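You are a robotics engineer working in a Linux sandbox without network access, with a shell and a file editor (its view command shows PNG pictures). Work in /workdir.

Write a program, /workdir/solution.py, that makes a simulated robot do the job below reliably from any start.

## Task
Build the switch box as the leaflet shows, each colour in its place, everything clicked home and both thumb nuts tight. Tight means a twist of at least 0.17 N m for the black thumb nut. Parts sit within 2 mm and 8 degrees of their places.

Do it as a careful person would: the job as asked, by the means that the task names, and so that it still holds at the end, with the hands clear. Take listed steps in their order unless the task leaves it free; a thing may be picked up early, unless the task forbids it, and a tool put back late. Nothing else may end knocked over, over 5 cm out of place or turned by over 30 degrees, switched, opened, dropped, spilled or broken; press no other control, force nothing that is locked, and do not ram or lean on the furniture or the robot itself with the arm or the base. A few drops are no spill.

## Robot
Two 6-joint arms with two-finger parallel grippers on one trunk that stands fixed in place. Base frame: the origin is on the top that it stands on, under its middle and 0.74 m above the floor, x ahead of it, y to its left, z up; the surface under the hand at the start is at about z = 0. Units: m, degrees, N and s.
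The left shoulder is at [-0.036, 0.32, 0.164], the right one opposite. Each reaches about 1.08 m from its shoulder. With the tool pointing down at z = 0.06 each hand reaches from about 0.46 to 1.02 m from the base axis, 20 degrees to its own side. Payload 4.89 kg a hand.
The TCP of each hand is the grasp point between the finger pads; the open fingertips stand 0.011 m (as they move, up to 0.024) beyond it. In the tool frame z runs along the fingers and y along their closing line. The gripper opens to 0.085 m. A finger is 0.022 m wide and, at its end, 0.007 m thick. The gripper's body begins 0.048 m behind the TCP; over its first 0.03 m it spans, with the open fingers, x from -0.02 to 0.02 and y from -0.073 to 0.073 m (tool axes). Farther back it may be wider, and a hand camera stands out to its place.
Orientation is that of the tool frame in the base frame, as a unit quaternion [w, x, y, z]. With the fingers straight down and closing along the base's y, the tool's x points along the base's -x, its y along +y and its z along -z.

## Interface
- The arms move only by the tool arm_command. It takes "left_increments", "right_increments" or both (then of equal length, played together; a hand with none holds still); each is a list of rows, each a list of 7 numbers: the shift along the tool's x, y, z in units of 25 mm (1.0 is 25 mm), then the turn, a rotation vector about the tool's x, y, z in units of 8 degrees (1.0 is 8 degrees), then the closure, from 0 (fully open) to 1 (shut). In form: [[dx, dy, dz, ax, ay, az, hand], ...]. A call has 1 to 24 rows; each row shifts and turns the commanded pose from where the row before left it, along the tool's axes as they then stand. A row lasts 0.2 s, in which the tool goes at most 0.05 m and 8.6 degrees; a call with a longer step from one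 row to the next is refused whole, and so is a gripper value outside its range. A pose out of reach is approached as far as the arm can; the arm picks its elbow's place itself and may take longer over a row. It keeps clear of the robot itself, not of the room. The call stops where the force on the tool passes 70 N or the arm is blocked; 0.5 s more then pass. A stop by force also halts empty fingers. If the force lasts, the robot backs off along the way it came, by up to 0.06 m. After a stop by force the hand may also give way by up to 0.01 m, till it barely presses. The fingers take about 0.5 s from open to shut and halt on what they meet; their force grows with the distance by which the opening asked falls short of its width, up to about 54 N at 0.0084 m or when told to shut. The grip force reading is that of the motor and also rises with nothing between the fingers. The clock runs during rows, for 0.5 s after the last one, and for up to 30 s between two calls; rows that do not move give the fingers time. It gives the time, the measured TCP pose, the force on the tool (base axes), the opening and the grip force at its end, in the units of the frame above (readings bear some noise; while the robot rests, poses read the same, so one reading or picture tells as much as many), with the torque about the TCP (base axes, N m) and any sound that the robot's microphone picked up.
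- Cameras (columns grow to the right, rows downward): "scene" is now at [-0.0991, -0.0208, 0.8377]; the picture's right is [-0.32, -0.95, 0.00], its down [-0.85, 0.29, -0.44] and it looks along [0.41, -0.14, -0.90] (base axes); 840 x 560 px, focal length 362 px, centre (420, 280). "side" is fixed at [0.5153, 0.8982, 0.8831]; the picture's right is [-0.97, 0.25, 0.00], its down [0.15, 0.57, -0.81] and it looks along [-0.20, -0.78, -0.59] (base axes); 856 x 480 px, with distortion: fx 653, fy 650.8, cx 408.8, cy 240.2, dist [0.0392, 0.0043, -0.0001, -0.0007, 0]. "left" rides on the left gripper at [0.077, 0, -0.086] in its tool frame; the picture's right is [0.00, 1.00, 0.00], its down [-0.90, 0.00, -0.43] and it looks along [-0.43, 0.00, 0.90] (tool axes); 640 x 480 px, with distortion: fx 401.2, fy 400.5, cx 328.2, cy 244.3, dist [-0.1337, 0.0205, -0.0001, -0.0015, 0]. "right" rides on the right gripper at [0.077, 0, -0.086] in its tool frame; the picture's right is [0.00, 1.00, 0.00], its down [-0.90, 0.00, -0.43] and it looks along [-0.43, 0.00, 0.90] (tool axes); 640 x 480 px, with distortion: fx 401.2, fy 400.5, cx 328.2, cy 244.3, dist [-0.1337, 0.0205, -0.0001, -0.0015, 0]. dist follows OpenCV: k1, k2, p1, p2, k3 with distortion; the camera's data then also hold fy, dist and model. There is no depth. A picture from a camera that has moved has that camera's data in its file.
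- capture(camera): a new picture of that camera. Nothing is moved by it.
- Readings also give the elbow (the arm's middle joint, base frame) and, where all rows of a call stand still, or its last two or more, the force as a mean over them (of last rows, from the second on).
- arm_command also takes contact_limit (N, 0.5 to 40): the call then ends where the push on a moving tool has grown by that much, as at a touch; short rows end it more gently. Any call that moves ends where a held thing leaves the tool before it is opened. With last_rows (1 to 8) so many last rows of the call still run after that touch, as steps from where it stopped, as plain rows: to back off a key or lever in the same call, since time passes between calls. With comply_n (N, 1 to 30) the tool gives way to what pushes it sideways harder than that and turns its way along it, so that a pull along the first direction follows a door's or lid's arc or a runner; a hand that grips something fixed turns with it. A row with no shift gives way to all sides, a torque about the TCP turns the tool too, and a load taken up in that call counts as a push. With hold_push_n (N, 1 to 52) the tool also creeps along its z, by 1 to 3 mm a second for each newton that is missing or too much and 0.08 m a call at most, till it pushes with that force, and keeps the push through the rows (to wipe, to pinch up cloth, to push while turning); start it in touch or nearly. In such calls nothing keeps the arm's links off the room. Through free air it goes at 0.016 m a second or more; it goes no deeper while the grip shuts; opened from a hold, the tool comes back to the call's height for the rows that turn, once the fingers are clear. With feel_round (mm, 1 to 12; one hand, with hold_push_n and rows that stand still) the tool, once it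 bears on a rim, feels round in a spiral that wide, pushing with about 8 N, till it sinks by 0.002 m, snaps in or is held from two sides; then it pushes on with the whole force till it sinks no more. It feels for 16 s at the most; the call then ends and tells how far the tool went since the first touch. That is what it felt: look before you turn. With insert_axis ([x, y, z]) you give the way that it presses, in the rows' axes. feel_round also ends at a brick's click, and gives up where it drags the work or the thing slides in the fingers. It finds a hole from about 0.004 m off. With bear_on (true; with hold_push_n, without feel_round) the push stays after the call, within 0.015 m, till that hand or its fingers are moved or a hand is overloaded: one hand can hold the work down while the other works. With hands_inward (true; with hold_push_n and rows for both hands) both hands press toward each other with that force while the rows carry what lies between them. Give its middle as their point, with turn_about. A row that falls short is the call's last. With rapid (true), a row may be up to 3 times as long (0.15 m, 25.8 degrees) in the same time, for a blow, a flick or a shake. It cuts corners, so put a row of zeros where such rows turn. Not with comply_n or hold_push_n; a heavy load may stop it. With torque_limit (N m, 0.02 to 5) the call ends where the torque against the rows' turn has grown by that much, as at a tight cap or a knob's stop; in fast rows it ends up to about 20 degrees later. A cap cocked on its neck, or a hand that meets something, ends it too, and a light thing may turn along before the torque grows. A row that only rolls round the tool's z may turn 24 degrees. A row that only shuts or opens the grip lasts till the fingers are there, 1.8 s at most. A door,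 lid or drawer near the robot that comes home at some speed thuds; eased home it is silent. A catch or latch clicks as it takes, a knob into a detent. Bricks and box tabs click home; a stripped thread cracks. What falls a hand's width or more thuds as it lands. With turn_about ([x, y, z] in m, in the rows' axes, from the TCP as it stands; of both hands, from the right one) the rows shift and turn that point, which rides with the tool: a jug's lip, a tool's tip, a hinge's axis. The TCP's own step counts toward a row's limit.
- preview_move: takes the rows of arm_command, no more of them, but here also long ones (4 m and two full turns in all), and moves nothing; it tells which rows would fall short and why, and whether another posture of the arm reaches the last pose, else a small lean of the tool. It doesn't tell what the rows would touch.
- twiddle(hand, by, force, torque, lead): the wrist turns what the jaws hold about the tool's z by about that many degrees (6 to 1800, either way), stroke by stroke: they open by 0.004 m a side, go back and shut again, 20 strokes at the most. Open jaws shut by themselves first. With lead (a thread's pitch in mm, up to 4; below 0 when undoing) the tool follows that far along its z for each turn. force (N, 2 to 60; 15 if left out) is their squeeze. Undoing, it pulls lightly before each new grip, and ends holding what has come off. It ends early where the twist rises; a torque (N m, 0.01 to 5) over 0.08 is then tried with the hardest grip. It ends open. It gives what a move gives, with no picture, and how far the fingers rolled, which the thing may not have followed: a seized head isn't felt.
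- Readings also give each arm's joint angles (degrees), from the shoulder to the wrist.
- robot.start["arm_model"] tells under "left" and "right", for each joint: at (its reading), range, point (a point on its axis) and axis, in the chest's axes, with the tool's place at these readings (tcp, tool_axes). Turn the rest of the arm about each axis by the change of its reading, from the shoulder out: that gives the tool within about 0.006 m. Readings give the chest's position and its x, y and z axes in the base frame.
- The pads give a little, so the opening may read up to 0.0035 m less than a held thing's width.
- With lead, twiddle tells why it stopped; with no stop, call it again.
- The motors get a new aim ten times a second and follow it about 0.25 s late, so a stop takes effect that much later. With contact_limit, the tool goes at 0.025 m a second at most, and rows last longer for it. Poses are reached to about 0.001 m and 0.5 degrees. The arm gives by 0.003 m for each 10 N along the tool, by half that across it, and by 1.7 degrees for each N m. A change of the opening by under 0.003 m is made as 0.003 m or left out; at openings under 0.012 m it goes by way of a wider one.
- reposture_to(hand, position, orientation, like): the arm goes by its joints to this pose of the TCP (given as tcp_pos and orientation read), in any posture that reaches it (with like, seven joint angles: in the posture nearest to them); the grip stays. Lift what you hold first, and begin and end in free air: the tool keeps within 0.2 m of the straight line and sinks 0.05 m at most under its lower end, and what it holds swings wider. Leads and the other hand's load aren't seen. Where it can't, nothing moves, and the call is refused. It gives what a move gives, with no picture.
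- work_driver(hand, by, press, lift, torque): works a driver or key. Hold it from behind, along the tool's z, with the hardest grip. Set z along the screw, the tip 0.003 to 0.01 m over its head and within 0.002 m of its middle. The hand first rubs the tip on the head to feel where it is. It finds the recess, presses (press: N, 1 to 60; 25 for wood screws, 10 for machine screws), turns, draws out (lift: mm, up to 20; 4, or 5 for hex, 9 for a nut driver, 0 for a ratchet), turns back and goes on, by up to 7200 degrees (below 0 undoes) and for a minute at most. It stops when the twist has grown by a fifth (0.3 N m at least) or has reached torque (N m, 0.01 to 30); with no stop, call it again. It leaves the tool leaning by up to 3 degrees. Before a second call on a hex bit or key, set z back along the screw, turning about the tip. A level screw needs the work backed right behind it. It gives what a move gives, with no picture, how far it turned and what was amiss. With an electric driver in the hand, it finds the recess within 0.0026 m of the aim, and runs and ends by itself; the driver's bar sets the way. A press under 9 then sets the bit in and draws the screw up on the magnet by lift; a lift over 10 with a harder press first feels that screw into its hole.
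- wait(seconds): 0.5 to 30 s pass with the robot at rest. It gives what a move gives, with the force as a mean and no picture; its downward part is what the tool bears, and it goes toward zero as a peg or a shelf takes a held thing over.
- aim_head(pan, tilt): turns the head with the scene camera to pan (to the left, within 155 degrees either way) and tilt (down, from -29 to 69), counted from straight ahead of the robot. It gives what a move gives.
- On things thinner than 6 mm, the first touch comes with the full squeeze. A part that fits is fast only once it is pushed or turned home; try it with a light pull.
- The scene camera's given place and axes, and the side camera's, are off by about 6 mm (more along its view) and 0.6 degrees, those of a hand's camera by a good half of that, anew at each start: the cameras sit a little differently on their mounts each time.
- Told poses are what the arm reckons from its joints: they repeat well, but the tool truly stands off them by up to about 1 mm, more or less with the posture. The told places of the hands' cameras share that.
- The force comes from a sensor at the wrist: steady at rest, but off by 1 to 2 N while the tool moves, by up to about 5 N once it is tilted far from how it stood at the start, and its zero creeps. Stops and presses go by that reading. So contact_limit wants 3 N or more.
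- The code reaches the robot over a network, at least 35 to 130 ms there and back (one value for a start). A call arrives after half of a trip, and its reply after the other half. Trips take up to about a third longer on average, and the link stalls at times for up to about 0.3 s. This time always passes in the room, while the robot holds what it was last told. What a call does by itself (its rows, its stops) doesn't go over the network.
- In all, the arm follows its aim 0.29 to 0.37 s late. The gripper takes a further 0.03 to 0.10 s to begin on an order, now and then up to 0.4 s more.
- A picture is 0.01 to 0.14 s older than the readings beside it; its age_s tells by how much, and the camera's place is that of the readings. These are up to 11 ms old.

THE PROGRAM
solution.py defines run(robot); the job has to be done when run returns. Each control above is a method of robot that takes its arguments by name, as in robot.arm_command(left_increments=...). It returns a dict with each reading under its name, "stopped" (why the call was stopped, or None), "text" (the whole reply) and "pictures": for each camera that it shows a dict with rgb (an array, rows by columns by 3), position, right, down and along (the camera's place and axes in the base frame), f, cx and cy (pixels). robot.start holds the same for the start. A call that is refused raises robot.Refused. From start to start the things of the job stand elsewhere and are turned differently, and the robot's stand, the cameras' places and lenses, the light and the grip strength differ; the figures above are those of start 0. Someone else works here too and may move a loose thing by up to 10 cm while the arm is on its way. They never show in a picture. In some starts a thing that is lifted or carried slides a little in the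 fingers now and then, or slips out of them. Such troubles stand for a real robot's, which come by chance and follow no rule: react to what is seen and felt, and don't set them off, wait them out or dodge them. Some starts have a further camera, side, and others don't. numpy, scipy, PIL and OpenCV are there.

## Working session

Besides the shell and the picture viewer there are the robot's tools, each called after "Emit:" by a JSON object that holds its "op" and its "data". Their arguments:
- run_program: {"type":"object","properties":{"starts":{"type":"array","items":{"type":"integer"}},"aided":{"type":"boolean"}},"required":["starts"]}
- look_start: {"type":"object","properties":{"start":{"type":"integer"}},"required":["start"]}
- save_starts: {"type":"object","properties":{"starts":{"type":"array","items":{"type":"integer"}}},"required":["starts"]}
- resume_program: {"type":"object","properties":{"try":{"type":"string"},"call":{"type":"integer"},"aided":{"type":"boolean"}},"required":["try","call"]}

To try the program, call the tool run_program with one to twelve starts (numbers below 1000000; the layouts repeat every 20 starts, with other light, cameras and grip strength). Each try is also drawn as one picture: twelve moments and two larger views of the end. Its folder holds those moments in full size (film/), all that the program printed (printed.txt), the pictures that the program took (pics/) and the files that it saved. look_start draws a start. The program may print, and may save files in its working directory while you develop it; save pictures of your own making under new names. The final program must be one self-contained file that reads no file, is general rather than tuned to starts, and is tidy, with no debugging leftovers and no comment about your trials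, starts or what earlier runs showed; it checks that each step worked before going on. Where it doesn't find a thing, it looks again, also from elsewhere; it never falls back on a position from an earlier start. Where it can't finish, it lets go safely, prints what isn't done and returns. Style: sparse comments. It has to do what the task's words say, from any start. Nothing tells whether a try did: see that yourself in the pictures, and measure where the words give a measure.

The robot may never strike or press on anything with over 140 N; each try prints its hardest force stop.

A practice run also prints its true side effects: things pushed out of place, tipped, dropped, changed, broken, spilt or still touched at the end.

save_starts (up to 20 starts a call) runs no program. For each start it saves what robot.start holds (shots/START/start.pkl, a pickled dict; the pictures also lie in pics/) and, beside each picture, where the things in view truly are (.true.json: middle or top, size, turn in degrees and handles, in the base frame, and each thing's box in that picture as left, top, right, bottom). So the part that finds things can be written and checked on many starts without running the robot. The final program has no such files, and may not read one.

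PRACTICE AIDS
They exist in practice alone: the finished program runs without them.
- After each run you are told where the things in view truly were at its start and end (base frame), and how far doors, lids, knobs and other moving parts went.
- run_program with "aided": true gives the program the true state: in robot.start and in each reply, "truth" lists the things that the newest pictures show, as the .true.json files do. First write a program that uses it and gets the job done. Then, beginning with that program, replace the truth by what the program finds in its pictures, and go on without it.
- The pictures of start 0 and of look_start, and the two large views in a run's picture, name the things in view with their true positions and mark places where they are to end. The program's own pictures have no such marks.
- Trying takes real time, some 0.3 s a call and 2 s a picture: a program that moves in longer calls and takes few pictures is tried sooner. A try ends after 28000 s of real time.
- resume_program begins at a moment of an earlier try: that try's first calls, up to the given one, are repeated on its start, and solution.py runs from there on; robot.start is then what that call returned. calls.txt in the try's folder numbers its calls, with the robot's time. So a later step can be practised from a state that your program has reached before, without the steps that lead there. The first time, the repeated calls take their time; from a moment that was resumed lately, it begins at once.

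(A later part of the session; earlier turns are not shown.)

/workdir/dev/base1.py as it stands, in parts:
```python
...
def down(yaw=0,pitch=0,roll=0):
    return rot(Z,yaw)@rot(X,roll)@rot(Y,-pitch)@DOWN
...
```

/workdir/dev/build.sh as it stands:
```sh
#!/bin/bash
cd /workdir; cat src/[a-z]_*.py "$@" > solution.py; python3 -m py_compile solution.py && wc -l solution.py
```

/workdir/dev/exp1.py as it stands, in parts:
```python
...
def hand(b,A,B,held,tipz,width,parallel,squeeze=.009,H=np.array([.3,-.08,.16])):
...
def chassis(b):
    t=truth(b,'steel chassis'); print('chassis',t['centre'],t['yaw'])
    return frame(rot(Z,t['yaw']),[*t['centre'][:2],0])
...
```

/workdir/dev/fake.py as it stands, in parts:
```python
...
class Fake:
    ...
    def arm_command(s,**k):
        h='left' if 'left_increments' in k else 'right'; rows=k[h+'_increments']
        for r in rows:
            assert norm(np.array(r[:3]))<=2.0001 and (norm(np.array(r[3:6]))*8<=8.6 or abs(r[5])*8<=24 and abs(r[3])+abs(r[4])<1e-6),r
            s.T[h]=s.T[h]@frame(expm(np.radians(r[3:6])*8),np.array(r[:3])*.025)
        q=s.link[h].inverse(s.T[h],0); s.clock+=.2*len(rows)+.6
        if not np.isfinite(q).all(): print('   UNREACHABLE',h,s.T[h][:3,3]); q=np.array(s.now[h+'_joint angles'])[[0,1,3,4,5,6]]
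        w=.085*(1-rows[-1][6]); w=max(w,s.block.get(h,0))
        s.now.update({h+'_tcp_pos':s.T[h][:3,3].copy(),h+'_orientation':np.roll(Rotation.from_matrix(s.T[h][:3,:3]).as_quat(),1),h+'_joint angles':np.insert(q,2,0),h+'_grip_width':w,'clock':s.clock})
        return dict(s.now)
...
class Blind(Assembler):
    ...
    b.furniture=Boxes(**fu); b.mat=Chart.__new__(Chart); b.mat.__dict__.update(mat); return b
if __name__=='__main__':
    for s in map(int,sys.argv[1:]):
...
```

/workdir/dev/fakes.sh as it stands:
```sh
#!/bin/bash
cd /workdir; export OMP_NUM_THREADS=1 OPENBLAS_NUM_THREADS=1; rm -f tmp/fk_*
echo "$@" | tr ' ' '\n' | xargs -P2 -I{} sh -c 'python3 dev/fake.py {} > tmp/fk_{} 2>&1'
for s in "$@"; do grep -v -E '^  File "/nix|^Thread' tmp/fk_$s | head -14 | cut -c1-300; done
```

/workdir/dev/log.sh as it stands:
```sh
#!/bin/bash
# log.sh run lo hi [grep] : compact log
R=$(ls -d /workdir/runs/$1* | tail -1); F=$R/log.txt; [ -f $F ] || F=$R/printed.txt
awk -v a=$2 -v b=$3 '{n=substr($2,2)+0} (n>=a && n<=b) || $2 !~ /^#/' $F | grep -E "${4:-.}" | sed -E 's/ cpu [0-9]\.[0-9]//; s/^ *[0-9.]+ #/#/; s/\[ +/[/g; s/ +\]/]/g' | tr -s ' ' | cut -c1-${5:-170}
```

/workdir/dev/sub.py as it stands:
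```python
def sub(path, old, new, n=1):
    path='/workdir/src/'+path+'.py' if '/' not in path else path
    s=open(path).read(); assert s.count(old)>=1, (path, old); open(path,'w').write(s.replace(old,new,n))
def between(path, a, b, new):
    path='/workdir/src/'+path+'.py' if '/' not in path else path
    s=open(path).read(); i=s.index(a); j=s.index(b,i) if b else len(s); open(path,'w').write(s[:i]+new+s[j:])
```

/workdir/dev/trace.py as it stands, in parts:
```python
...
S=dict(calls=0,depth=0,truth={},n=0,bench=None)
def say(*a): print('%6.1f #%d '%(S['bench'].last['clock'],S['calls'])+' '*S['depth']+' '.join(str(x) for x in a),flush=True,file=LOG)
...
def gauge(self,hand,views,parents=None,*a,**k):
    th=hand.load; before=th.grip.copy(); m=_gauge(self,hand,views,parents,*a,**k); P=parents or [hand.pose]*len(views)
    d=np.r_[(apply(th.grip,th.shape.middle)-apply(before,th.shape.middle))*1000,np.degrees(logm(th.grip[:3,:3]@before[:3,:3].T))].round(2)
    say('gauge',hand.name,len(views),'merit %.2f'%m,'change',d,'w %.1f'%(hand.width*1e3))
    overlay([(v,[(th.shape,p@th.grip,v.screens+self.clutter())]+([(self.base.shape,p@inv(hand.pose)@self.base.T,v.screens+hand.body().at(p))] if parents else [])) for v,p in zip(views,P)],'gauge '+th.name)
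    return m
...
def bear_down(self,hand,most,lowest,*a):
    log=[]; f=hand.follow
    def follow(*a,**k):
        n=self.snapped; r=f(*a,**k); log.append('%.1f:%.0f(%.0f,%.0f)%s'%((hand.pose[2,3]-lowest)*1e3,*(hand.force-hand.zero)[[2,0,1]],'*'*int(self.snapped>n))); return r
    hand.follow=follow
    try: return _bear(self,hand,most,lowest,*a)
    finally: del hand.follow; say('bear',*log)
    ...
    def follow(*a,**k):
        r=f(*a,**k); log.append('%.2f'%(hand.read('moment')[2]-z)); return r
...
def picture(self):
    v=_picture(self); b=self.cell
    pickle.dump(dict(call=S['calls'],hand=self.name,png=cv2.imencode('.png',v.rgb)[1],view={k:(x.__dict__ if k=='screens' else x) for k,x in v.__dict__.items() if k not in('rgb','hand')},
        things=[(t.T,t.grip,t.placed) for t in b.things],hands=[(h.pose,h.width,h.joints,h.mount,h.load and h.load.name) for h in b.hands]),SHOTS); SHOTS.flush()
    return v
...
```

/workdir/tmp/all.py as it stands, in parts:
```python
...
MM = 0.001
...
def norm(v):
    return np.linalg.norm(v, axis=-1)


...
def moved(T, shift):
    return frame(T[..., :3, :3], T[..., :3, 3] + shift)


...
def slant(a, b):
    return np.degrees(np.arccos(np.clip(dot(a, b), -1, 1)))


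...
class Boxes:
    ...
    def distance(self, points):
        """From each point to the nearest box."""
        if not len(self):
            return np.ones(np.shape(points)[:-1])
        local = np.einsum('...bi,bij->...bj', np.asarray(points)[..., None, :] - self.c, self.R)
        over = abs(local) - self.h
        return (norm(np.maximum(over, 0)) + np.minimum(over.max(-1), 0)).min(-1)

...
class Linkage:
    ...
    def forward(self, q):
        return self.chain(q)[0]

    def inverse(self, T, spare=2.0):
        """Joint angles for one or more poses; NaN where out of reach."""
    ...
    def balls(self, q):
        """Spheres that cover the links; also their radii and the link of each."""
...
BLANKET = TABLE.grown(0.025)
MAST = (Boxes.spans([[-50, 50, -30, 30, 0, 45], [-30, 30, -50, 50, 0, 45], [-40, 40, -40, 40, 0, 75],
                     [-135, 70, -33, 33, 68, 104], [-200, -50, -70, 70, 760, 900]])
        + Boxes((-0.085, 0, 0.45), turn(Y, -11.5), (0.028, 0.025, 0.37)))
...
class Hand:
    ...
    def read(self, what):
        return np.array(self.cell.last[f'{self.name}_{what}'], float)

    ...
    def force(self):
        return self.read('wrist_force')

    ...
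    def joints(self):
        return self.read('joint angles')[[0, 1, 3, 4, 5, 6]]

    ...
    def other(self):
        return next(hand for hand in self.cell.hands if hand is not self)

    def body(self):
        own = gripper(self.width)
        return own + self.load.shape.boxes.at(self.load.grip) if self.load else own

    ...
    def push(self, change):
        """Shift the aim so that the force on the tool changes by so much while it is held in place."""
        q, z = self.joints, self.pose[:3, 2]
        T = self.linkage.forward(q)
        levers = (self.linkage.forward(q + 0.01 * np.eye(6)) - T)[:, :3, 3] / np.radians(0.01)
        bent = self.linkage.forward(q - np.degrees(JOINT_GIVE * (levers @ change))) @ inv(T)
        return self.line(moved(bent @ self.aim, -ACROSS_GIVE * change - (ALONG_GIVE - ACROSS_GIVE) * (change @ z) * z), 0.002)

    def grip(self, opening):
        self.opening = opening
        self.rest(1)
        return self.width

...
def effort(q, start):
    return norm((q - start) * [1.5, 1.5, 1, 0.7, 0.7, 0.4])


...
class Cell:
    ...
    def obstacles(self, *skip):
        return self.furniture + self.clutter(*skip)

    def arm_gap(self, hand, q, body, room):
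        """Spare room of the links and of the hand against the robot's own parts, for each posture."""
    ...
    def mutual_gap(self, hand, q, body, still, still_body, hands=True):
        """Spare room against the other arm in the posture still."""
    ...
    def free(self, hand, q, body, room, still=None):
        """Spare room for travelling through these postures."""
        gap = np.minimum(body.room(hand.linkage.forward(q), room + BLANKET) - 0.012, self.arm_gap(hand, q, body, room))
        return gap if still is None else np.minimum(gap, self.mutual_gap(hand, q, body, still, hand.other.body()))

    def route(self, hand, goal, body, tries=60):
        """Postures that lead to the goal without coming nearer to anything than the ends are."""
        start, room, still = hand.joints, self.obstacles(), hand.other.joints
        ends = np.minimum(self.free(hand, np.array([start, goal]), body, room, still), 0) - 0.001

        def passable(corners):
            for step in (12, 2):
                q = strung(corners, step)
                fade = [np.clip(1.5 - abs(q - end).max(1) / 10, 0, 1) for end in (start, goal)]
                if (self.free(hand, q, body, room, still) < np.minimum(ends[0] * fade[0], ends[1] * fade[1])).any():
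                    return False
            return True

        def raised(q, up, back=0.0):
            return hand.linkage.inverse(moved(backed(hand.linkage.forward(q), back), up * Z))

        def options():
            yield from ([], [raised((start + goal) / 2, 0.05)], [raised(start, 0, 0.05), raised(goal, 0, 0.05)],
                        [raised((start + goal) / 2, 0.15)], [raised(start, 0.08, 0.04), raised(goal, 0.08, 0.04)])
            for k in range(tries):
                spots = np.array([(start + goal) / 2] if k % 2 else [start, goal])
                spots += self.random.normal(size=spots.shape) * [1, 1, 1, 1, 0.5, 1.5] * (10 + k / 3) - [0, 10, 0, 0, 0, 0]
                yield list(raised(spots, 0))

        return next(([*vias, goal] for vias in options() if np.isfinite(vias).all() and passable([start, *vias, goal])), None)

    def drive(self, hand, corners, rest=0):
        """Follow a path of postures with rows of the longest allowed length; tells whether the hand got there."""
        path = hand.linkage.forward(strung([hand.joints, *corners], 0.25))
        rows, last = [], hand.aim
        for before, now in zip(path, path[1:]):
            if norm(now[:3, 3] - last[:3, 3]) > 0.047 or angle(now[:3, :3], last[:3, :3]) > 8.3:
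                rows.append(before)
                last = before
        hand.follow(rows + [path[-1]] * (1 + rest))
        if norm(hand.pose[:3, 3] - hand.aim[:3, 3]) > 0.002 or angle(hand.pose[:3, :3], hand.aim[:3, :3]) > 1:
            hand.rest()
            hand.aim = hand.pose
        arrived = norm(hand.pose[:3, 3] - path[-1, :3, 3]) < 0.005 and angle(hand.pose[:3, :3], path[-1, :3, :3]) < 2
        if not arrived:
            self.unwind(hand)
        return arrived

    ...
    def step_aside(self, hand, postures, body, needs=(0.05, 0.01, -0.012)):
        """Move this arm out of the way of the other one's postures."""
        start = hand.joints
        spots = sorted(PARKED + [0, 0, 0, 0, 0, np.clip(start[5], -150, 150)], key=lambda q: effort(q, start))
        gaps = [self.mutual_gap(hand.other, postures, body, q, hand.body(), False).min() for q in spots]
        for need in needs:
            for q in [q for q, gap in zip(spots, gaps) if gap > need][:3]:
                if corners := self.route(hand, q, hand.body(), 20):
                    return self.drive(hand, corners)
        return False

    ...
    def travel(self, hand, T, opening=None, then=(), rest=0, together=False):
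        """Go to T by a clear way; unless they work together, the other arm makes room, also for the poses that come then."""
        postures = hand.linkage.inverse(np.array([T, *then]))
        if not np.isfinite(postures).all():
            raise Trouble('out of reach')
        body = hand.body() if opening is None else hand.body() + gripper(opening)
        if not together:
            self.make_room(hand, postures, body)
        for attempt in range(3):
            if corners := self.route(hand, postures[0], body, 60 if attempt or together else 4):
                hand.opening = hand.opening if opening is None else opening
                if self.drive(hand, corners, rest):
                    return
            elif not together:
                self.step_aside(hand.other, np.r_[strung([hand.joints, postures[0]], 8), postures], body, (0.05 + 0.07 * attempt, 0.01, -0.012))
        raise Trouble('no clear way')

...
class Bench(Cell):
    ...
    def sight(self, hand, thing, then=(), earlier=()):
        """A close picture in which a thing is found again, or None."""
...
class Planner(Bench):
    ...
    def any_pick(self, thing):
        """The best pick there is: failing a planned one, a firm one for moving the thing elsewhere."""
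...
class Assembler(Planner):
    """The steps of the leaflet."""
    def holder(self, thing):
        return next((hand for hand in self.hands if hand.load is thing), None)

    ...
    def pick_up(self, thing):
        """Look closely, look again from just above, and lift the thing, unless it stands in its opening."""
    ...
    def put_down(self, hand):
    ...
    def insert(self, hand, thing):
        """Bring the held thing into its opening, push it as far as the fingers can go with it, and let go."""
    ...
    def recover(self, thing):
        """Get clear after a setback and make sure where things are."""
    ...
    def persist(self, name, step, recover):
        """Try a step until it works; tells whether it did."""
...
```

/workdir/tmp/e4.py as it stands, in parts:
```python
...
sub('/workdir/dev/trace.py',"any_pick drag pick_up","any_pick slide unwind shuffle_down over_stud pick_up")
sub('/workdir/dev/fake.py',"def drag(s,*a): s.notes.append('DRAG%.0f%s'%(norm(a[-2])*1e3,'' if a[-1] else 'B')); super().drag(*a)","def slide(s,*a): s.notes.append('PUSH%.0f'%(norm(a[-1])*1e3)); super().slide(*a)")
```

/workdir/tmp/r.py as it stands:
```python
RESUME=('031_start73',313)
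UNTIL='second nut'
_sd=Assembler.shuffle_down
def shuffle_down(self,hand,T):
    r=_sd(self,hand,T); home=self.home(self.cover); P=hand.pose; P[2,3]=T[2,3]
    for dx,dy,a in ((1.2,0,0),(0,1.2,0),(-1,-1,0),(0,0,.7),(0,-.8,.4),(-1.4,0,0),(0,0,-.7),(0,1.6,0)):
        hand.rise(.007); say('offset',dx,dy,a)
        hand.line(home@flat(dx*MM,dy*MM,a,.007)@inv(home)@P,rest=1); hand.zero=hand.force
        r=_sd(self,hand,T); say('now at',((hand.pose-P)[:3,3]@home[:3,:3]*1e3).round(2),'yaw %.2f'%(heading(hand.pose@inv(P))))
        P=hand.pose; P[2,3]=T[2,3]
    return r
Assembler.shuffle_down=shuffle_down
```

```bash
cd /workdir && dev/log.sh 032_start73 325 800 'SETBACK|bear|offset|now at|shuffle|over_stud|rolled|tighten|unwind|drive|register' 130; cat tmp/fakes.txt
```

```text
#327 register 0.70 [-0.58 0.42 -0.46 -0.21 -0.11 -0.53]
#333 register 0.70 [-0.26 -0.34 0.29 -0.3 0.13 0.13]
#333 register 0.67 [0.24 0.4 0.33 -0.23 0.04 0.14]
#342 bear 8.5:-0(1,-1) 5.4:2(-0,0) 4.6:10(-1,-4) 4.6:19(-2,-0) 4.6:2(-0,-1)
#346 bear 3.4:16(1,2) 3.9:0(0,-0)
#346 shuffle_down right -> True
#347 offset 1.2 0 0
#353 bear 6.5:-0(0,-0) 3.4:4(0,-1) 3.2:13(-2,-1) 3.2:19(-1,0) 3.6:2(-0,1)
#353 shuffle_down right -> True
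#353 now at [0.92 -0.07 0.63] yaw -0.00
#354 offset 0 1.2 0
#359 bear 6.4:0(2,1) 5.6:9(1,-1) 5.6:18(-0,-0) 6.0:1(2,2)
#363 bear 5.5:18(-0,0) 5.6:0(2,-1)
#368 bear 3.4:15(-1,2) 3.4:18(-1,-1) 3.8:1(0,-1)
#368 shuffle_down right -> True
#368 now at [-0.43 0.84 0.84] yaw 0.00
#369 offset -1 -1 0
#375 bear 6.2:-0(-0,0) 3.5:3(-1,-1) 3.4:11(-2,-3) 3.3:17(-1,-4) 3.5:0(3,-3)
#375 shuffle_down right -> True
#375 now at [-1.05 -0.93 0.53] yaw -0.11
#376 offset 0 0 0.7
#381 bear 6.7:0(0,0) 5.4:8(2,-1) 5.4:17(-2,-1) 5.4:2(4,-1)
#385 bear 5.4:17(-0,2) 5.4:2(3,0)
#389 bear 5.3:16(3,2) 5.3:2(4,-3)
#393 bear 5.3:17(3,-2) 5.5:2(3,-2)
#393 shuffle_down right -> False
#393 now at [-0.92 0.62 2.54] yaw 0.62
#394 offset 0 -0.8 0.4
#400 bear 6.3:-0(1,2) 5.4:4(2,0) 5.3:15(-0,-1) 5.3:19(-0,1) 5.4:-0(1,-1)
#404 bear 5.2:19(2,-1) 5.3:-0(0,-1)
#408 bear 5.2:19(1,-1) 5.3:-1(1,-1)
#412 bear 5.3:18(1,1) 5.4:-2(0,-1)
#412 shuffle_down right -> False
#412 now at [-2.98 1.53 2.44] yaw 0.26
#413 offset -1.4 0 0
#419 bear 7.2:2(0,1) 5.1:4(-1,5) 5.1:15(2,-0) 5.1:17(-1,-1) 5.5:-0(0,1)
#423 bear 5.4:19(2,2) 5.3:0(2,1)
#427 bear 5.3:17(2,2) 5.3:-2(1,1)
#431 bear 5.1:18(-1,-1) 5.2:2(1,-1)
#431 shuffle_down right -> False
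#431 now at [-7.03 4.41 2.25] yaw 0.73
#432 offset 0 0 -0.7
#438 bear 6.8:0(-1,1) 5.3:5(-2,-0) 5.3:15(-1,2) 5.3:17(2,1) 5.9:-2(0,2)
#442 bear 5.4:17(-2,2) 5.7:-1(0,1)
#447 bear 5.0:14(0,2) 5.0:19(-0,1) 5.7:-1(0,0)
#452 bear 3.3:13(2,2) 3.3:18(-1,0) 3.4:-1(0,0)
#452 shuffle_down right -> True
#452 now at [-7.51 2.92 0.45] yaw 0.00
#453 offset 0 1.6 0
#460 bear 7.7:1(-0,-1) 5.2:3(1,-2) 5.1:16(-5,-4) 5.0:15(1,1) 5.0:20(0,-1) 5.7:-0(1,-1)
#464 bear 5.2:17(1,-0) 5.2:-1(3,0)
#468 bear 4.8:18(1,3) 5.4:1(3,0)
#472 bear 4.9:17(2,1) 5.4:1(2,-1)
#472 shuffle_down right -> False
#472 now at [-6.67 4.2 2.45] yaw 0.37
#473 SETBACK cover it does not go down
#477 register 0.27 [8.31 14.79 0.01 0.05 -0.07 1.8]
#482 SETBACK cover the box is not where it was
#502 register 0.76 [0.3 0.13 -0.04 -0.11 -0.08 -0.08]
#508 register 0.68 [-0.02 0.05 0.04 -0.09 -0.06 0.05]
#508 register 0.66 [0.46 0.27 -0.07 -0.03 0. -0.02]
#517 bear 8.5:-0(-0,-0) 4.3:0(-0,0) 3.3:6(-0,-2) 3.2:17(1,0) 3.3:2(0,0)
#517 shuffle_down right -> True
#518 offset 1.2 0 0
#523 bear 6.1:2(0,-0) 5.8:8(-1,-3) 5.8:19(1,-0) 5.9:0(1,-0)
#527 bear 5.8:17(1,1) 6.0:0(1,-0)
#531 bear 5.9:18(1,0) 6.0:-0(0,-1)
#536 bear 3.2:11(1,-5) 3.1:19(-2,-1) 3.4:0(2,0)
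#536 shuffle_down right -> True
#536 now at [0.87 -1.66 0.37] yaw -0.00
#537 offset 0 1.2 0
#543 bear 6.6:1(0,-0) 3.4:3(-1,-0) 3.1:12(-2,-3) 3.1:17(2,-2) 3.9:2(1,1)
#543 shuffle_down right -> True
#543 now at [-0.85 0.02 0.87] yaw -0.11
#544 offset -1 -1 0
#549 bear 7.3:2(0,1) 5.5:8(-2,0) 5.5:17(0,-1) 5.9:0(-4,1)
#554 bear 5.5:16(-3,4) 5.5:19(2,-2) 5.7:-1(-4,2)
#559 bear 3.2:12(-2,1) 3.2:16(-0,-1) 3.5:-1(-2,2)
#559 shuffle_down right -> True
#559 now at [-0.58 -0.55 0.47] yaw 0.00
#560 offset 0 0 0.7
#566 bear 7.4:0(0,-0) 5.3:7(1,-2) 5.3:16(-1,1) 5.3:18(-1,1) 5.4:-1(1,-0)
#571 bear 5.3:15(2,1) 5.3:20(-1,0) 5.3:-1(1,-0)
#575 bear 5.3:18(2,1) 5.4:-0(1,0)
#580 bear 3.0:10(-1,2) 3.0:20(2,-2) 3.2:0(1,2)
#580 shuffle_down right -> True
#580 now at [-0.39 -1.19 0.17] yaw -0.00
#581 offset 0 -0.8 0.4
#587 bear 7.8:4(1,-0) 5.3:9(0,-3) 5.3:15(-1,2) 5.3:18(-1,2) 6.0:1(-0,0)
#591 bear 5.3:17(-1,2) 5.5:1(0,0)
#595 bear 5.3:18(2,-1) 5.7:0(1,0)
#600 bear 3.2:15(-1,0) 3.2:17(2,-0) 4.0:2(0,0)
#600 shuffle_down right -> True
#600 now at [-3.09 -3.87 0.97] yaw -0.00
#601 offset -1.4 0 0
#607 bear 8.6:1(1,1) 5.1:2(-1,0) 5.1:12(1,-2) 5.1:18(-2,0) 6.4:-2(-0,3)
#612 bear 5.1:16(-1,0) 5.1:17(-1,3) 6.4:-3(1,2)
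#616 bear 5.1:16(0,0) 6.0:-2(-0,1)
#621 bear 3.0:9(-3,2) 2.8:19(1,2) 3.9:-1(2,3)
#621 shuffle_down right -> True
#621 now at [-7.04 -5.51 0.87] yaw -0.61
#622 offset 0 0 -0.7
#628 bear 7.8:2(-1,1) 4.9:4(-2,0) 4.9:13(-2,-2) 4.9:18(-0,-1) 6.2:-1(-0,-0)
#632 bear 4.9:16(-0,3) 6.1:-0(-1,-1)
#637 bear 3.1:11(-2,-3) 3.1:17(-3,3) 4.2:-1(-2,0)
#637 shuffle_down right -> True
#637 now at [-5.82 -5.05 1.17] yaw -0.77
#638 offset 0 1.6 0
#644 bear 8.3:2(-0,1) 4.7:4(-0,-0) 4.6:11(0,-4) 4.5:19(1,-0) 5.8:-0(1,1)
#649 bear 4.5:16(-1,2) 4.5:19(-1,-2) 5.5:-0(1,1)
#654 bear 2.4:9(-0,0) 2.4:18(-1,0) 3.9:0(-0,1)
#654 shuffle_down right -> True
#654 now at [-6.17 -2.78 0.87] yaw 0.00
#672 register 0.22 [-2.92 -6.87 0.32 0.22 0.09 -0.9]
#675 SETBACK first nut the box is not where it was
#679 register 0.81 [0.4 -0.28 0.99 0.04 -0. -0.12]
#683 register 0.80 [-0.17 -0.01 0.18 -0.05 -0.07 0.08]
#683 register 0.88 [0.04 -1.73 -0.11 -0.1 -0.12 -0.14]
#691 register 0.81 [-0.02 -0.7 -0.11 -0.03 0.05 0.09]
#692 over_stud right first nut -> 4.908
#693 ! fingers rolled: 900.0
#694 register 0.77 [0.06 -0.6 0.08 -0. -0.07 0.16]
#695 over_stud right first nut -> 2.838
#696 ! fingers rolled: 900.0
#697 register 0.77 [-0.21 -0.57 0.28 -0.1 -0.02 0.32]
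#698 over_stud right first nut -> 0.917
#699 ! the twist at the wrist rose to the torque asked for fingers rolled: 343.0
#700 register 0.80 [-0.29 -0.05 -0.18 -0.1 -0.04 0.4]
#701 over_stud right first nut -> -0.723
#719 tighten right -> 0.333
   UNREACHABLE right [ 0.25 -0.61  0.02]
   UNREACHABLE right [ 0.25 -0.61  0.02]
0 clock 756 shots 148 cpu 83 | l0.H r30.h.PUT.r0.H l0.H r0.H r0.H r0 r0 l0 r15.h.PUT.r0 r0.H r0.H l0.H l0.H r0.H r0.H r0.H r15.H
1 clock 755 shots 148 cpu 60 | l0.H r0n.H l0.H r30.h.PUT.r0.H l1.H r0 l0 l0 l0 l0.H l0.H l0.H r0.H l15.h.PUT.l0.H l0.H r30.H l0.H
2 clock 717 shots 145 cpu 60 | r0.H l0.H l0.H r0.H l1.H l0 l0 r0 r1 l0.H r0.H l15.h.PUT.l0.H r0.H l0.H r0.H l0.H r0.H
3 clock 713 shots 142 cpu 71 | r0.H l0.H.noviewS l0.H l0.H.noviewS l0.H r0 l0 l0 r0 r0.H r0.H l0.H r0.H r15.H l0.H l0.H r0.H
4 clock 681 shots 142 cpu 57 | l0.H r0.H r0.H r0n.H r0.H r0 r0 r0 l0 l0.H r0.H r0.H r0.H r0.H r0.H l0.H l0.H
5 clock 762 shots 148 cpu 72 | r0.H r0.H l15.h.PUT.l0.H l0.H r1.H r0 l0 r0 r24 r0.H l0.H l0.H r0.H l0.H r0.H l6.h.PUT.l0.H r0.H
6 clock 713 shots 142 cpu 47 | l0.H r0.H r0.H l0.H l0.H r0 l0 r0 r1 l0.H r0.H l0.H r0.H r0.H r0.H l0.H l0.H
7 clock 731 shots 151 cpu 59 | r30.h.PUT.r0.H l0.h.PUT.l0n.H r0.H r0.H r0.H r0 r0 r0 l1 l0.H r0.H r0.H r0.h.PUT.r0.H l0.H r0.H l0.H r0.H
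8 clock 759 shots 154 cpu 59 | l0.H r0.H r0.H r0.H l0.H r0 r27 r0 r0 r0n.h.PUT.r0.H l0.H l15.H r0.H r0.H r16.h.PUT.r0.H r0.h.PUT.r0.H l0.H
9 clock 743 shots 142 cpu 54 | l0.H r0.H r0.H l1 r1.H r0 r0 r0 r0 l0.H l0.H r15.H l0.H l0.H r0.H r6.h.PUT.r0.H r0.H
10 clock 755 shots 146 cpu 99 | l0.H r0.H l0.H r0.H l15.H r0 r0.h.PUT.r0 l0 l1 l0.H r0.H l0.H r0.H r0.H l0.H r0.H PUSH60.AF.l0.H
11 clock 746 shots 149 cpu 56 | r0.H l0.H r0.H PUSH30.r45.h.PUT.r0.H r0.H r0 r0 l0 l0 r0.H l1.H r0.H r0.H l0.H r0.H r0.H l45.h.PUT.l0.H
12 clock 736 shots 149 cpu 69 | l0.H l0.H r0.H r15.h.PUT.r0.H r1.H r0 r0 l0 r0 l0.H r0.H PUSH60.l0.H.noviewS r0.H l0.H r0.H r0.H r6.h.PUT.r0.H
13 clock 779 shots 148 cpu 83 | l0.H.noviewS l45.h.PUT.l0.H r15.h.PUT.r0.H r0.h.PUT.r0.H l0.H r0 l0 r0 r0 r0.TROUBLE red rocker no clear way[ 0.45 -0.13  0.01] r0.H r0.H r0.H r15.H r15.h.PUT.r0.H l0.H l0.H
14 clock 761 shots 150 cpu 69 | l0.H r0.H PUSH30.l0.h.PUT.l0.H r0.H PUSH60.l0n.H r0 l0 l0 l0 l0.H r0.H l0n.H r0.H l0.H r16n.h.PUT.r0.H r0.H l0.H
15 clock 736 shots 148 cpu 66 | l0.h.PUT.l0.H r0.H r0.H l0.H.noviewS l1.H r0 r0 r0.H l0 r0.H l0.H r0.H r0.H l0.H r0.H l15n.H r0.H
16 clock 786 shots 147 cpu 72 | r0.H r0.H r0.H l0.H r0.H r0 r0 l0 l0 l0.H PUSH60.l0.H r0.H PUSH30.r0.H l0.H l0.H r0.H l0n.h.PUT.l0.H
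17 clock 715 shots 144 cpu 77 | r0.H l0.H r0.H r0.H l0.H r0 l0 l15.h.PUT.l0 r1 l0.H r0 r0.H l0.H AF.AF.AF.AF.AF.AF.AF.AF.AF.AF.AF.AF.noview.AF.AF.l30.H r0.H l0.H r0.H
18 clock 743 shots 144 cpu 86 | l0.H.noviewS l0.H r0.H r0.H l0.H.noviewS l0 r0.noviewS.noviewS.noviewS l0 r1 l0.H l15.H l0.H r0.H l6.h.PUT.l0.H r0.H r0.H r0.H
19 clock 702 shots 145 cpu 71 | r0.H l0.H r0.H.noviewS l0.H l0.H r0 r0 r0 l0 l0.H r0.H l0n.h.PUT.l0.H l0.H l0.H r0.H l30.H r0.H
```

```bash
cd /workdir && cat > tmp/e5.py <<'EOF'
import sys; sys.path.insert(0,'dev')
from sub import *
between('i_job','    def shuffle_down','    def ease','''    def shuffle_down(self, hand, T):
        """Bed the cover; where it hangs on a stud, it is slid to and fro till it drops. Tells whether it is down."""
        for way in (X, Y, X, None):
            left = (self.bear_down(hand, 18, T[2, 3] - 0.003)[1] - T[2, 3]) / MM
            if left < 0.7 or way is None:
                return left < 1.2 + 0.3 * self.setbacks
            hand.push(5 * Z)
            hand.follow([moved(hand.aim, 0.003 * np.sin(a) * self.chassis.T[:3, :3] @ way) for a in np.linspace(0, 4 * np.pi, 24)])

''')
EOF
python3 tmp/e5.py; sed -i "s/^UNTIL=.*/UNTIL='first nut'/; s/(0,0,-.7),(0,1.6,0))/(0,0,-.7),(0,1.6,0),(1,1,.5),(-1,.5,-.5),(0,0,.9),(1.5,-1,0))/" tmp/r.py; dev/build.sh dev/trace.py tmp/r.py
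```

```text
2258 solution.py
```

Emit:
{"op": "resume_program", "data": {"try": "031_start73", "call": 313}}

```text
start 73: the program ran to its end; ended at 739 s after 183 calls; force stops 0; side effects: none; picture: runs/033_start73/film.png
truly, at the start (base frame, m): steel chassis middle [0.195, 0.173, 0.036], turned -45.0 degrees; grey cover middle [0.358, 0.161, 0.028], turned -93.0 degrees; brown blade fuse middle [0.422, -0.012, 0.002], turned 16.0 degrees; red blade fuse middle [0.055, -0.067, 0.002], turned 95.0 degrees; blue blade fuse middle [0.375, -0.037, 0.002], turned -134.0 degrees; yellow blade fuse middle [0.105, 0.033, 0.002], turned -167.0 degrees; plug-in relay middle [0.161, -0.06, 0.008], turned 163.0 degrees; black thumb nut middle [0.276, -0.267, 0.008], turned -168.0 degrees; black thumb nut middle [0.394, -0.257, 0.008], turned -46.0 degrees; panel voltmeter middle [0.276, 0.005, 0.011], turned -135.0 degrees; red rocker switch middle [0.446, -0.126, 0.007], turned -33.0 degrees; green rocker switch middle [0.352, 0.021, 0.007], turned -97.0 degrees; yellow rocker switch middle [0.375, -0.193, 0.007], turned -67.0 degrees; blue rocker switch middle [0.055, -0.156, 0.007], turned 155.0 degrees; red pilot lamp middle [0.093, -0.023, 0.006], turned -42.0 degrees; green pilot lamp middle [0.509, -0.015, 0.006], turned -163.0 degrees
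truly, at the end (base frame, m): steel chassis middle [0.177, 0.208, 0.036], turned -44.0 degrees; grey cover middle [0.177, 0.209, 0.033], turned -44.0 degrees; brown blade fuse middle [0.222, 0.164, 0.017], turned -44.0 degrees; red blade fuse middle [0.187, 0.198, 0.017], turned -44.0 degrees; blue blade fuse middle [0.17, 0.215, 0.017], turned -44.0 degrees; yellow blade fuse middle [0.204, 0.181, 0.017], turned -44.0 degrees; plug-in relay middle [0.14, 0.244, 0.023], turned -44.0 degrees; black thumb nut middle [0.276, -0.267, 0.008], turned -168.0 degrees; black thumb nut middle [0.394, -0.257, 0.008], turned -46.0 degrees; panel voltmeter middle [0.276, 0.005, 0.011], turned -135.0 degrees; red rocker switch middle [0.446, -0.126, 0.007], turned -33.0 degrees; green rocker switch middle [0.352, 0.021, 0.007], turned -97.0 degrees; yellow rocker switch middle [0.375, -0.193, 0.007], turned -67.0 degrees; blue rocker switch middle [0.055, -0.156, 0.007], turned 155.0 degrees; red pilot lamp middle [0.093, -0.023, 0.006], turned -42.0 degrees; green pilot lamp middle [0.509, -0.015, 0.006], turned -163.0 degrees
```

```bash
cd /workdir && dev/log.sh 033_start73 325 800 'SETBACK|bear|offset|now at' 130 | sed -E 's/^#[0-9]+ //; s/bear .* ([0-9.]+):[0-9]+\([-0-9,]+\) [^ ]+$/\1/' | tr '\n' ' ' | sed 's/offset/\noffset/g'; grep -h "truly\|chassis" runs/031_start73/printed.txt | head -3; grep -c . tmp/fakes.txt
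```

```text
4.7 4.6 3.3 
offset 1.2 0 0 3.1 now at [1.34 0.22 0.13] yaw -0.00 
offset 0 1.2 0 5.6 3.2 now at [-1.28 1.13 0.23] yaw 0.10 
offset -1 -1 0 5.3 2.9 now at [-1.49 0.21 0.03] yaw 0.00 
offset 0 0 0.7 5.6 2.8 now at [-2.54 -0.29 0.02] yaw 0.40 
offset 0 -0.8 0.4 5.3 3.0 now at [-2.47 -0.79 0.02] yaw 0.10 
offset -1.4 0 0 5.2 2.8 now at [-4.31 0.06 0.03] yaw -0.11 
offset 0 0 -0.7 5.1 2.8 now at [-2.97 0.56 -0.27] yaw -0.61 
offset 0 1.6 0 5.1 5.2 4.9 2.5 now at [-6.16 2.17 -0.37] yaw 0.21 
offset 1 1 0.5 4.7 2.0 now at [-4.25 2.39 -0.57] yaw 0.77 
offset -1 0.5 -0.5 4.6 2.2 now at [-5.45 2.17 -0.67] yaw -0.26 
offset 0 0 0.9 4.4 2.3 now at [-6.87 1.89 -0.57] yaw 0.62 
offset 1.5 -1 0 4.3 2.0 now at [-4.39 1.4 -0.87] yaw 0.25 22
```

```bash
cd /workdir && cat > tmp/dbg.py <<'EOF'
import sys; sys.argv=[sys.argv[0]]+sys.argv[1:]
src=open('dev/fake.py').read().replace("if __name__=='__main__':","def main():")
exec(src)
def cats(b,hand,q,body):
    room=b.obstacles(); pl,ra,li=hand.linkage.balls(q); T=hand.linkage.forward(q); o=hand.other
    th=o.linkage.balls(o.joints)[0]; D=norm(pl[:,None]-th)-ra[:,None]-ra; i,j=np.unravel_index(D.argmin(),D.shape); m=MAST.distance(pl)-ra
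    return 'q%s at %s free %.0f room %.0f arm %.0f mut %.0f arms %.0f(%d,%d) mast %.0f(%d)'%(q.round(),(T[:3,3]*1e3).round(),1e3*b.free(hand,q[None],body,room,o.joints)[0],1e3*body.room(T,room+BLANKET)[0],1e3*b.arm_gap(hand,q[None],body,room)[0],1e3*b.mutual_gap(hand,q[None],body,o.joints,o.body())[0],1e3*D.min(),li[i],li[j],1e3*m[li>2].min(),li[li>2][m[li>2].argmin()])
_sa=Blind.step_aside; N=[0]
def sa(s,hand,*a,**k):
    r=_sa(s,hand,*a,**k)
    if not r and N[0]<3: N[0]+=1; print('AF',hand.name,cats(s,hand,hand.joints,hand.body()),'| other',hand.other.joints.round(),[f.name for f in traceback.extract_stack()[-5:-1]])
    return r
Blind.step_aside=sa
_tr=Blind.travel
def tr(s,hand,T,*a,**k):
    try: return _tr(s,hand,T,*a,**k)
    except Trouble as e:
        print('TRAVEL',e,hand.name,[f.name for f in traceback.extract_stack()[-4:-1]],'\n from',cats(s,hand,hand.joints,hand.body()),'\n to',cats(s,hand,hand.linkage.inverse(T),hand.body()),'| other',hand.other.joints.round()); raise
Blind.travel=tr
_ac=Fake.arm_command
def ac(s,**k):
    r=_ac(s,**k); h='left' if 'left_increments' in k else 'right'
    if not np.isfinite(s.link[h].inverse(s.T[h],0)).all(): print([f.name for f in traceback.extract_stack()[-7:-1]],r[h+'_joint angles'])
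    return r
Fake.arm_command=ac
main()
EOF
export OMP_NUM_THREADS=1 OPENBLAS_NUM_THREADS=1 NOW=; (python3 tmp/dbg.py 13 0 > tmp/d1.txt 2>&1 &) ; sleep 2; python3 tmp/dbg.py 17 > tmp/d2.txt 2>&1; sleep 75; cut -c1-260 tmp/d1.txt tmp/d2.txt
```

```text
TRAVEL no clear way left ['fetch', 'hand_over', 'hand_over'] 
 from q[103.  10. 130.  82. 136. -90.] at [ 46. 179. 108.] free 11 room 26 arm 11 mut 18 arms 289(6,2) mast 30(6) 
 to q[ 55.  23. 122. 190. 105. -22.] at [ 359. -140.  146.] free 18 room 30 arm 22 mut 18 arms 163(8,2) mast 122(6) | other [-14.  -1. 140. 120.  45.  29.]
TRAVEL no clear way left ['side_view', 'look', 'look'] 
 from q[  85.  -30.  108.   78.   90. -150.] at [-50. 139. 372.] free 18 room 30 arm 22 mut 18 arms 203(8,6) mast 71(8) 
 to q[34. 29. 91. 65. 93. 15.] at [326.  96. 116.] free 8 room 30 arm 22 mut 8 arms 33(6,6) mast 189(3) | other [ 60.  21. 101. 121.  90. 104.]
TRAVEL no clear way left ['side_view', 'look', 'look'] 
 from q[  85.  -30.  108.   78.   90. -150.] at [-50. 139. 372.] free 18 room 30 arm 22 mut 18 arms 203(8,6) mast 71(8) 
 to q[34. 28. 92. 65. 95. 42.] at [328. 106. 123.] free 5 room 30 arm 22 mut 5 arms 30(6,6) mast 190(4) | other [ 60.  21. 101. 121.  90. 104.]
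13 clock 779 shots 148 cpu 85 | l0.H.noviewS l45.h.PUT.l0.H r15.h.PUT.r0.H r0.h.PUT.r0.H l0.H r0 l0 r0 r0 r0.TROUBLE red rocker no clear way[ 0.45 -0.13  0.01] r0.H r0.H r0.H r15.H r15.h.PUT.r0.H l0.H l0.H
AF right q[  53.   18.  100.  118.   90. -119.] at [305. 120. 145.] free 18 room 30 arm 22 mut 18 arms 150(7,3) mast 147(4) | other [-30.  -1. 143.  81.  50.  86.] ['look', 'tr', 'travel', 'make_room']
AF right q[  53.   18.  100.  118.   90. -119.] at [305. 120. 145.] free 18 room 30 arm 22 mut 18 arms 150(7,3) mast 147(4) | other [-30.  -1. 143.  81.  50.  86.] ['look', 'look', 'tr', 'travel']
AF right q[  53.   18.  100.  118.   90. -119.] at [305. 120. 145.] free 18 room 30 arm 22 mut 18 arms 150(7,3) mast 147(4) | other [-30.  -1. 143.  81.  50.  86.] ['look', 'look', 'tr', 'travel']
TRAVEL no clear way left ['sight', 'look', 'look'] 
 from q[-30.  -1. 143.  81.  50.  86.] at [310. 228. 103.] free 8 room 20 arm 22 mut 18 arms 150(3,7) mast 224(3) 
 to q[68. 44. 62. 98. 78. 54.] at [ 173. -333.  116.] free -73 room 30 arm 22 mut -73 arms -48(5,5) mast 36(4) | other [  53.   18.  100.  118.   90. -119.]
TRAVEL no clear way left ['sight', 'look', 'look'] 
 from q[-30.  -1. 143.  81.  50.  86.] at [310. 228. 103.] free 8 room 20 arm 22 mut 18 arms 150(3,7) mast 224(3) 
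 to q[66. 44. 63. 98. 76. 55.] at [ 178. -330.  114.] free -77 room 30 arm 22 mut -77 arms -52(5,5) mast 42(4) | other [  53.   18.  100.  118.   90. -119.]
TRAVEL no clear way left ['sight', 'look', 'look'] 
 from q[-30.  -1. 143.  81.  50.  86.] at [310. 228. 103.] free 8 room 20 arm 22 mut 18 arms 150(3,7) mast 224(3) 
 to q[66. 43. 63. 98. 76. 62.] at [ 178. -327.  114.] free -78 room 30 arm 22 mut -78 arms -53(5,5) mast 43(4) | other [  53.   18.  100.  118.   90. -119.]
17 clock 715 shots 144 cpu 74 | r0.H l0.H r0.H r0.H l0.H r0 l0 l15.h.PUT.l0 r1 l0.H r0 r0.H l0.H AF.AF.AF.AF.AF.AF.AF.AF.AF.AF.AF.AF.noview.AF.AF.l30.H r0.H l0.H r0.H
```

```bash
cd /workdir && cat > tmp/e6.py <<'EOF'
import sys; sys.path.insert(0,'dev')
from sub import *
between('f_hand','        def options():','    def drive(','''        middle = (start + goal) / 2
        for vias in ([], [raised(middle, 0.05)], [raised(start, 0, 0.05), raised(goal, 0, 0.05)], [raised(middle, 0.15)],
                     [raised(start, 0.08, 0.04), raised(goal, 0.08, 0.04)]):
            if np.isfinite(vias).all() and passable([start, *vias, goal]):
                return [*vias, goal]
        trees = [[start]], [[goal]]
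        for k in range(tries):
            grown, other = trees[k % 2], trees[1 - k % 2]
            branch = grown[self.random.integers(len(grown))]
            q = raised(branch[-1] + self.random.normal(size=6) * [15, 15, 15, 15, 10, 25] - [0, 8, 0, 0, 0, 0], 0)
            if np.isfinite(q).all() and passable([branch[-1], q]):
                grown.append([*branch, q])
                nearest = min(other, key=lambda twig: effort(twig[-1], q))
                if passable([q, nearest[-1]]):
                    return [*grown[-1], *nearest[::-1]][::-1 if k % 2 else 1][1:]
        return None

''')
sub('f_hand','def route(self, hand, goal, body, tries=60):','def route(self, hand, goal, body, tries):')
sub('f_hand','self.route(hand, q, hand.body(), 20)','self.route(hand, q, hand.body(), 60)')
sub('f_hand','60 if attempt or together else 4','160 if attempt or together else 6')
EOF
python3 tmp/e6.py; sed -i "s/    if not r and N\[0\]<3: N\[0\]+=1; print('AF',/    if not r and N[0]<3: N[0]+=1; print('AF',(np.sort([s.mutual_gap(hand.other,a[0],a[1],q,hand.body(),False).min() for q in PARKED])[-4:]*1e3).round(),/" tmp/dbg.py; tail -5 tmp/d1.txt | cut -c1-200; export OMP_NUM_THREADS=1 OPENBLAS_NUM_THREADS=1 NOW=; (python3 tmp/dbg.py 13 > tmp/d1.txt 2>&1 &) ; sleep 2; python3 tmp/dbg.py 17 > tmp/d2.txt 2>&1; sleep 15; cut -c1-260 tmp/d1.txt tmp/d2.txt
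```

```text
   UNREACHABLE right [ 0.25 -0.61  0.02]
['grasp', 'grasp', 'settle', 'line', 'follow', 'call'] [-75.61 -15.76   0.   156.47 140.8   90.01 -82.39]
   UNREACHABLE right [ 0.25 -0.61  0.02]
['grasp', 'grasp', 'grip', 'rest', 'follow', 'call'] [-75.61 -15.76   0.   156.47 140.8   90.01 -82.39]
0 clock 756 shots 148 cpu 74 | l0.H r30.h.PUT.r0.H l0.H r0.H r0.H r0 r0 l0 r15.h.PUT.r0 r0.H r0.H l0.H l0.H r0.H r0.H r0.H r15.H
13 clock 858 shots 154 cpu 75 | l0.H.noviewS l45.h.PUT.l0.H r15.h.PUT.r0.H l0.h.PUT.l0.H.noviewS l0.H.noviewS r0 l0 r0 r0 r0.H r0.H r0.H r0.H r15.H r15.h.PUT.r0.H l0.H l0.H
AF [-21. -21. -21. -21.] right q[  53.   18.  100.  118.   90. -119.] at [305. 120. 145.] free 14 room 30 arm 22 mut 14 arms 147(7,3) mast 147(4) | other [-20.   6. 134.  82.  45. -64.] ['look', 'tr', 'travel', 'make_room']
AF [-21. -21. -21. -21.] right q[  53.   18.  100.  118.   90. -119.] at [305. 120. 145.] free 14 room 30 arm 22 mut 14 arms 147(7,3) mast 147(4) | other [-20.   6. 134.  82.  45. -64.] ['look', 'look', 'tr', 'travel']
AF [-21. -21. -21. -21.] right q[  53.   18.  100.  118.   90. -119.] at [305. 120. 145.] free 14 room 30 arm 22 mut 14 arms 147(7,3) mast 147(4) | other [-20.   6. 134.  82.  45. -64.] ['look', 'look', 'tr', 'travel']
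TRAVEL no clear way left ['sight', 'look', 'look'] 
 from q[-20.   6. 134.  82.  45. -64.] at [364. 206. 113.] free 9 room 30 arm 9 mut 14 arms 147(3,7) mast 211(3) 
 to q[ 67.  42.  65. 101.  77.  61.] at [ 174. -326.  116.] free -74 room 30 arm 22 mut -74 arms -49(5,5) mast 43(4) | other [  53.   18.  100.  118.   90. -119.]
TRAVEL no clear way left ['sight', 'look', 'look'] 
 from q[-20.   6. 134.  82.  45. -64.] at [364. 206. 113.] free 9 room 30 arm 9 mut 14 arms 147(3,7) mast 211(3) 
 to q[ 66.  42.  67. 102.  76.  64.] at [ 177. -322.  115.] free -78 room 30 arm 22 mut -78 arms -53(5,5) mast 47(4) | other [  53.   18.  100.  118.   90. -119.]
TRAVEL no clear way left ['sight', 'look', 'look'] 
 from q[-20.   6. 134.  82.  45. -64.] at [364. 206. 113.] free 9 room 30 arm 9 mut 14 arms 147(3,7) mast 211(3) 
 to q[ 66.  36.  78. 113.  77.  84.] at [ 169. -304.  117.] free -69 room 30 arm 22 mut -69 arms -44(5,6) mast 62(4) | other [  53.   18.  100.  118.   90. -119.]
17 clock 720 shots 144 cpu 94 | r0.H l0.H r0.H r0.H l0.H r0 l0 l15.h.PUT.l0 r1 l0.H r0 r0.H l0.H AF.AF.AF.AF.AF.AF.AF.AF.AF.AF.AF.AF.noview.AF.AF.l30.H r0.H l0.H r0.H
```

```bash
cd /workdir && cat > tmp/e7.py <<'EOF'
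import sys; sys.path.insert(0,'dev')
from sub import *
sub('f_hand','''        gaps = [self.mutual_gap(hand.other, postures, body, q, hand.body(), False).min() for q in spots]
''','''        gaps = np.array([self.mutual_gap(hand.other, postures, body, q, hand.body(), False) for q in spots])
        gaps = np.where(gaps > gaps.max(0) - 0.002, 1, gaps).min(1)
''')
EOF
python3 tmp/e7.py; cat > dev/x_slide.py <<'EOF'
def build(self):
    self.persist('survey', self.begin, self.park); done=0
    order=[*self.parts[:5],*self.parts[5:]]
    for k,thing in enumerate(order):
        if thing.T is None: continue
        hidden=[(t,t.T) for t in order[:k]]
        for t,_ in hidden: t.T=None
        pick=self.any_pick(thing); hard=pick is None or abs(pick.grip[1,2])>.8
        for t,T in hidden: t.T=T
        if not hard: continue
        S['thing']=thing; say('=====',thing.name,(thing.centre*1e3).round())
        def step():
            hand=self.holder(thing) or self.pick_up(thing); self.gauge(hand,[hand.picture()]); self.put_down(hand); self.sight(hand,thing); say('now',(thing.centre*1e3).round())
        self.persist(thing.name,step,lambda:self.recover(thing))
    self.persist('clearing away', self.finish, self.park)
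Assembler.build=build
_slide=Assembler.slide
def slide(self,thing,hand,T,shift):
    log=[]; f=hand.follow; say('push from',(thing.centre*1e3).round(),'by',(shift*1e3).round(),'tilt %.0f'%slant(T[:3,2],-Z))
    def follow(*a,**k):
        r=f(*a,**k); log.append('%s%s%s'%(((hand.pose-T)[:3,3]*1e3).round().astype(int),hand.force.round().astype(int),'!'*bool(r))); return r
    hand.follow=follow
    try: _slide(self,thing,hand,T,shift)
    finally: del hand.follow; say('moves',*log[-5:-1])
Assembler.slide=slide
EOF
dev/build.sh dev/trace.py dev/x_slide.py;  export OMP_NUM_THREADS=1 OPENBLAS_NUM_THREADS=1; (dev/fakes.sh 17 13 0 3 8 11 > tmp/fakes.txt 2>&1 &)
```

```text
2279 solution.py
```

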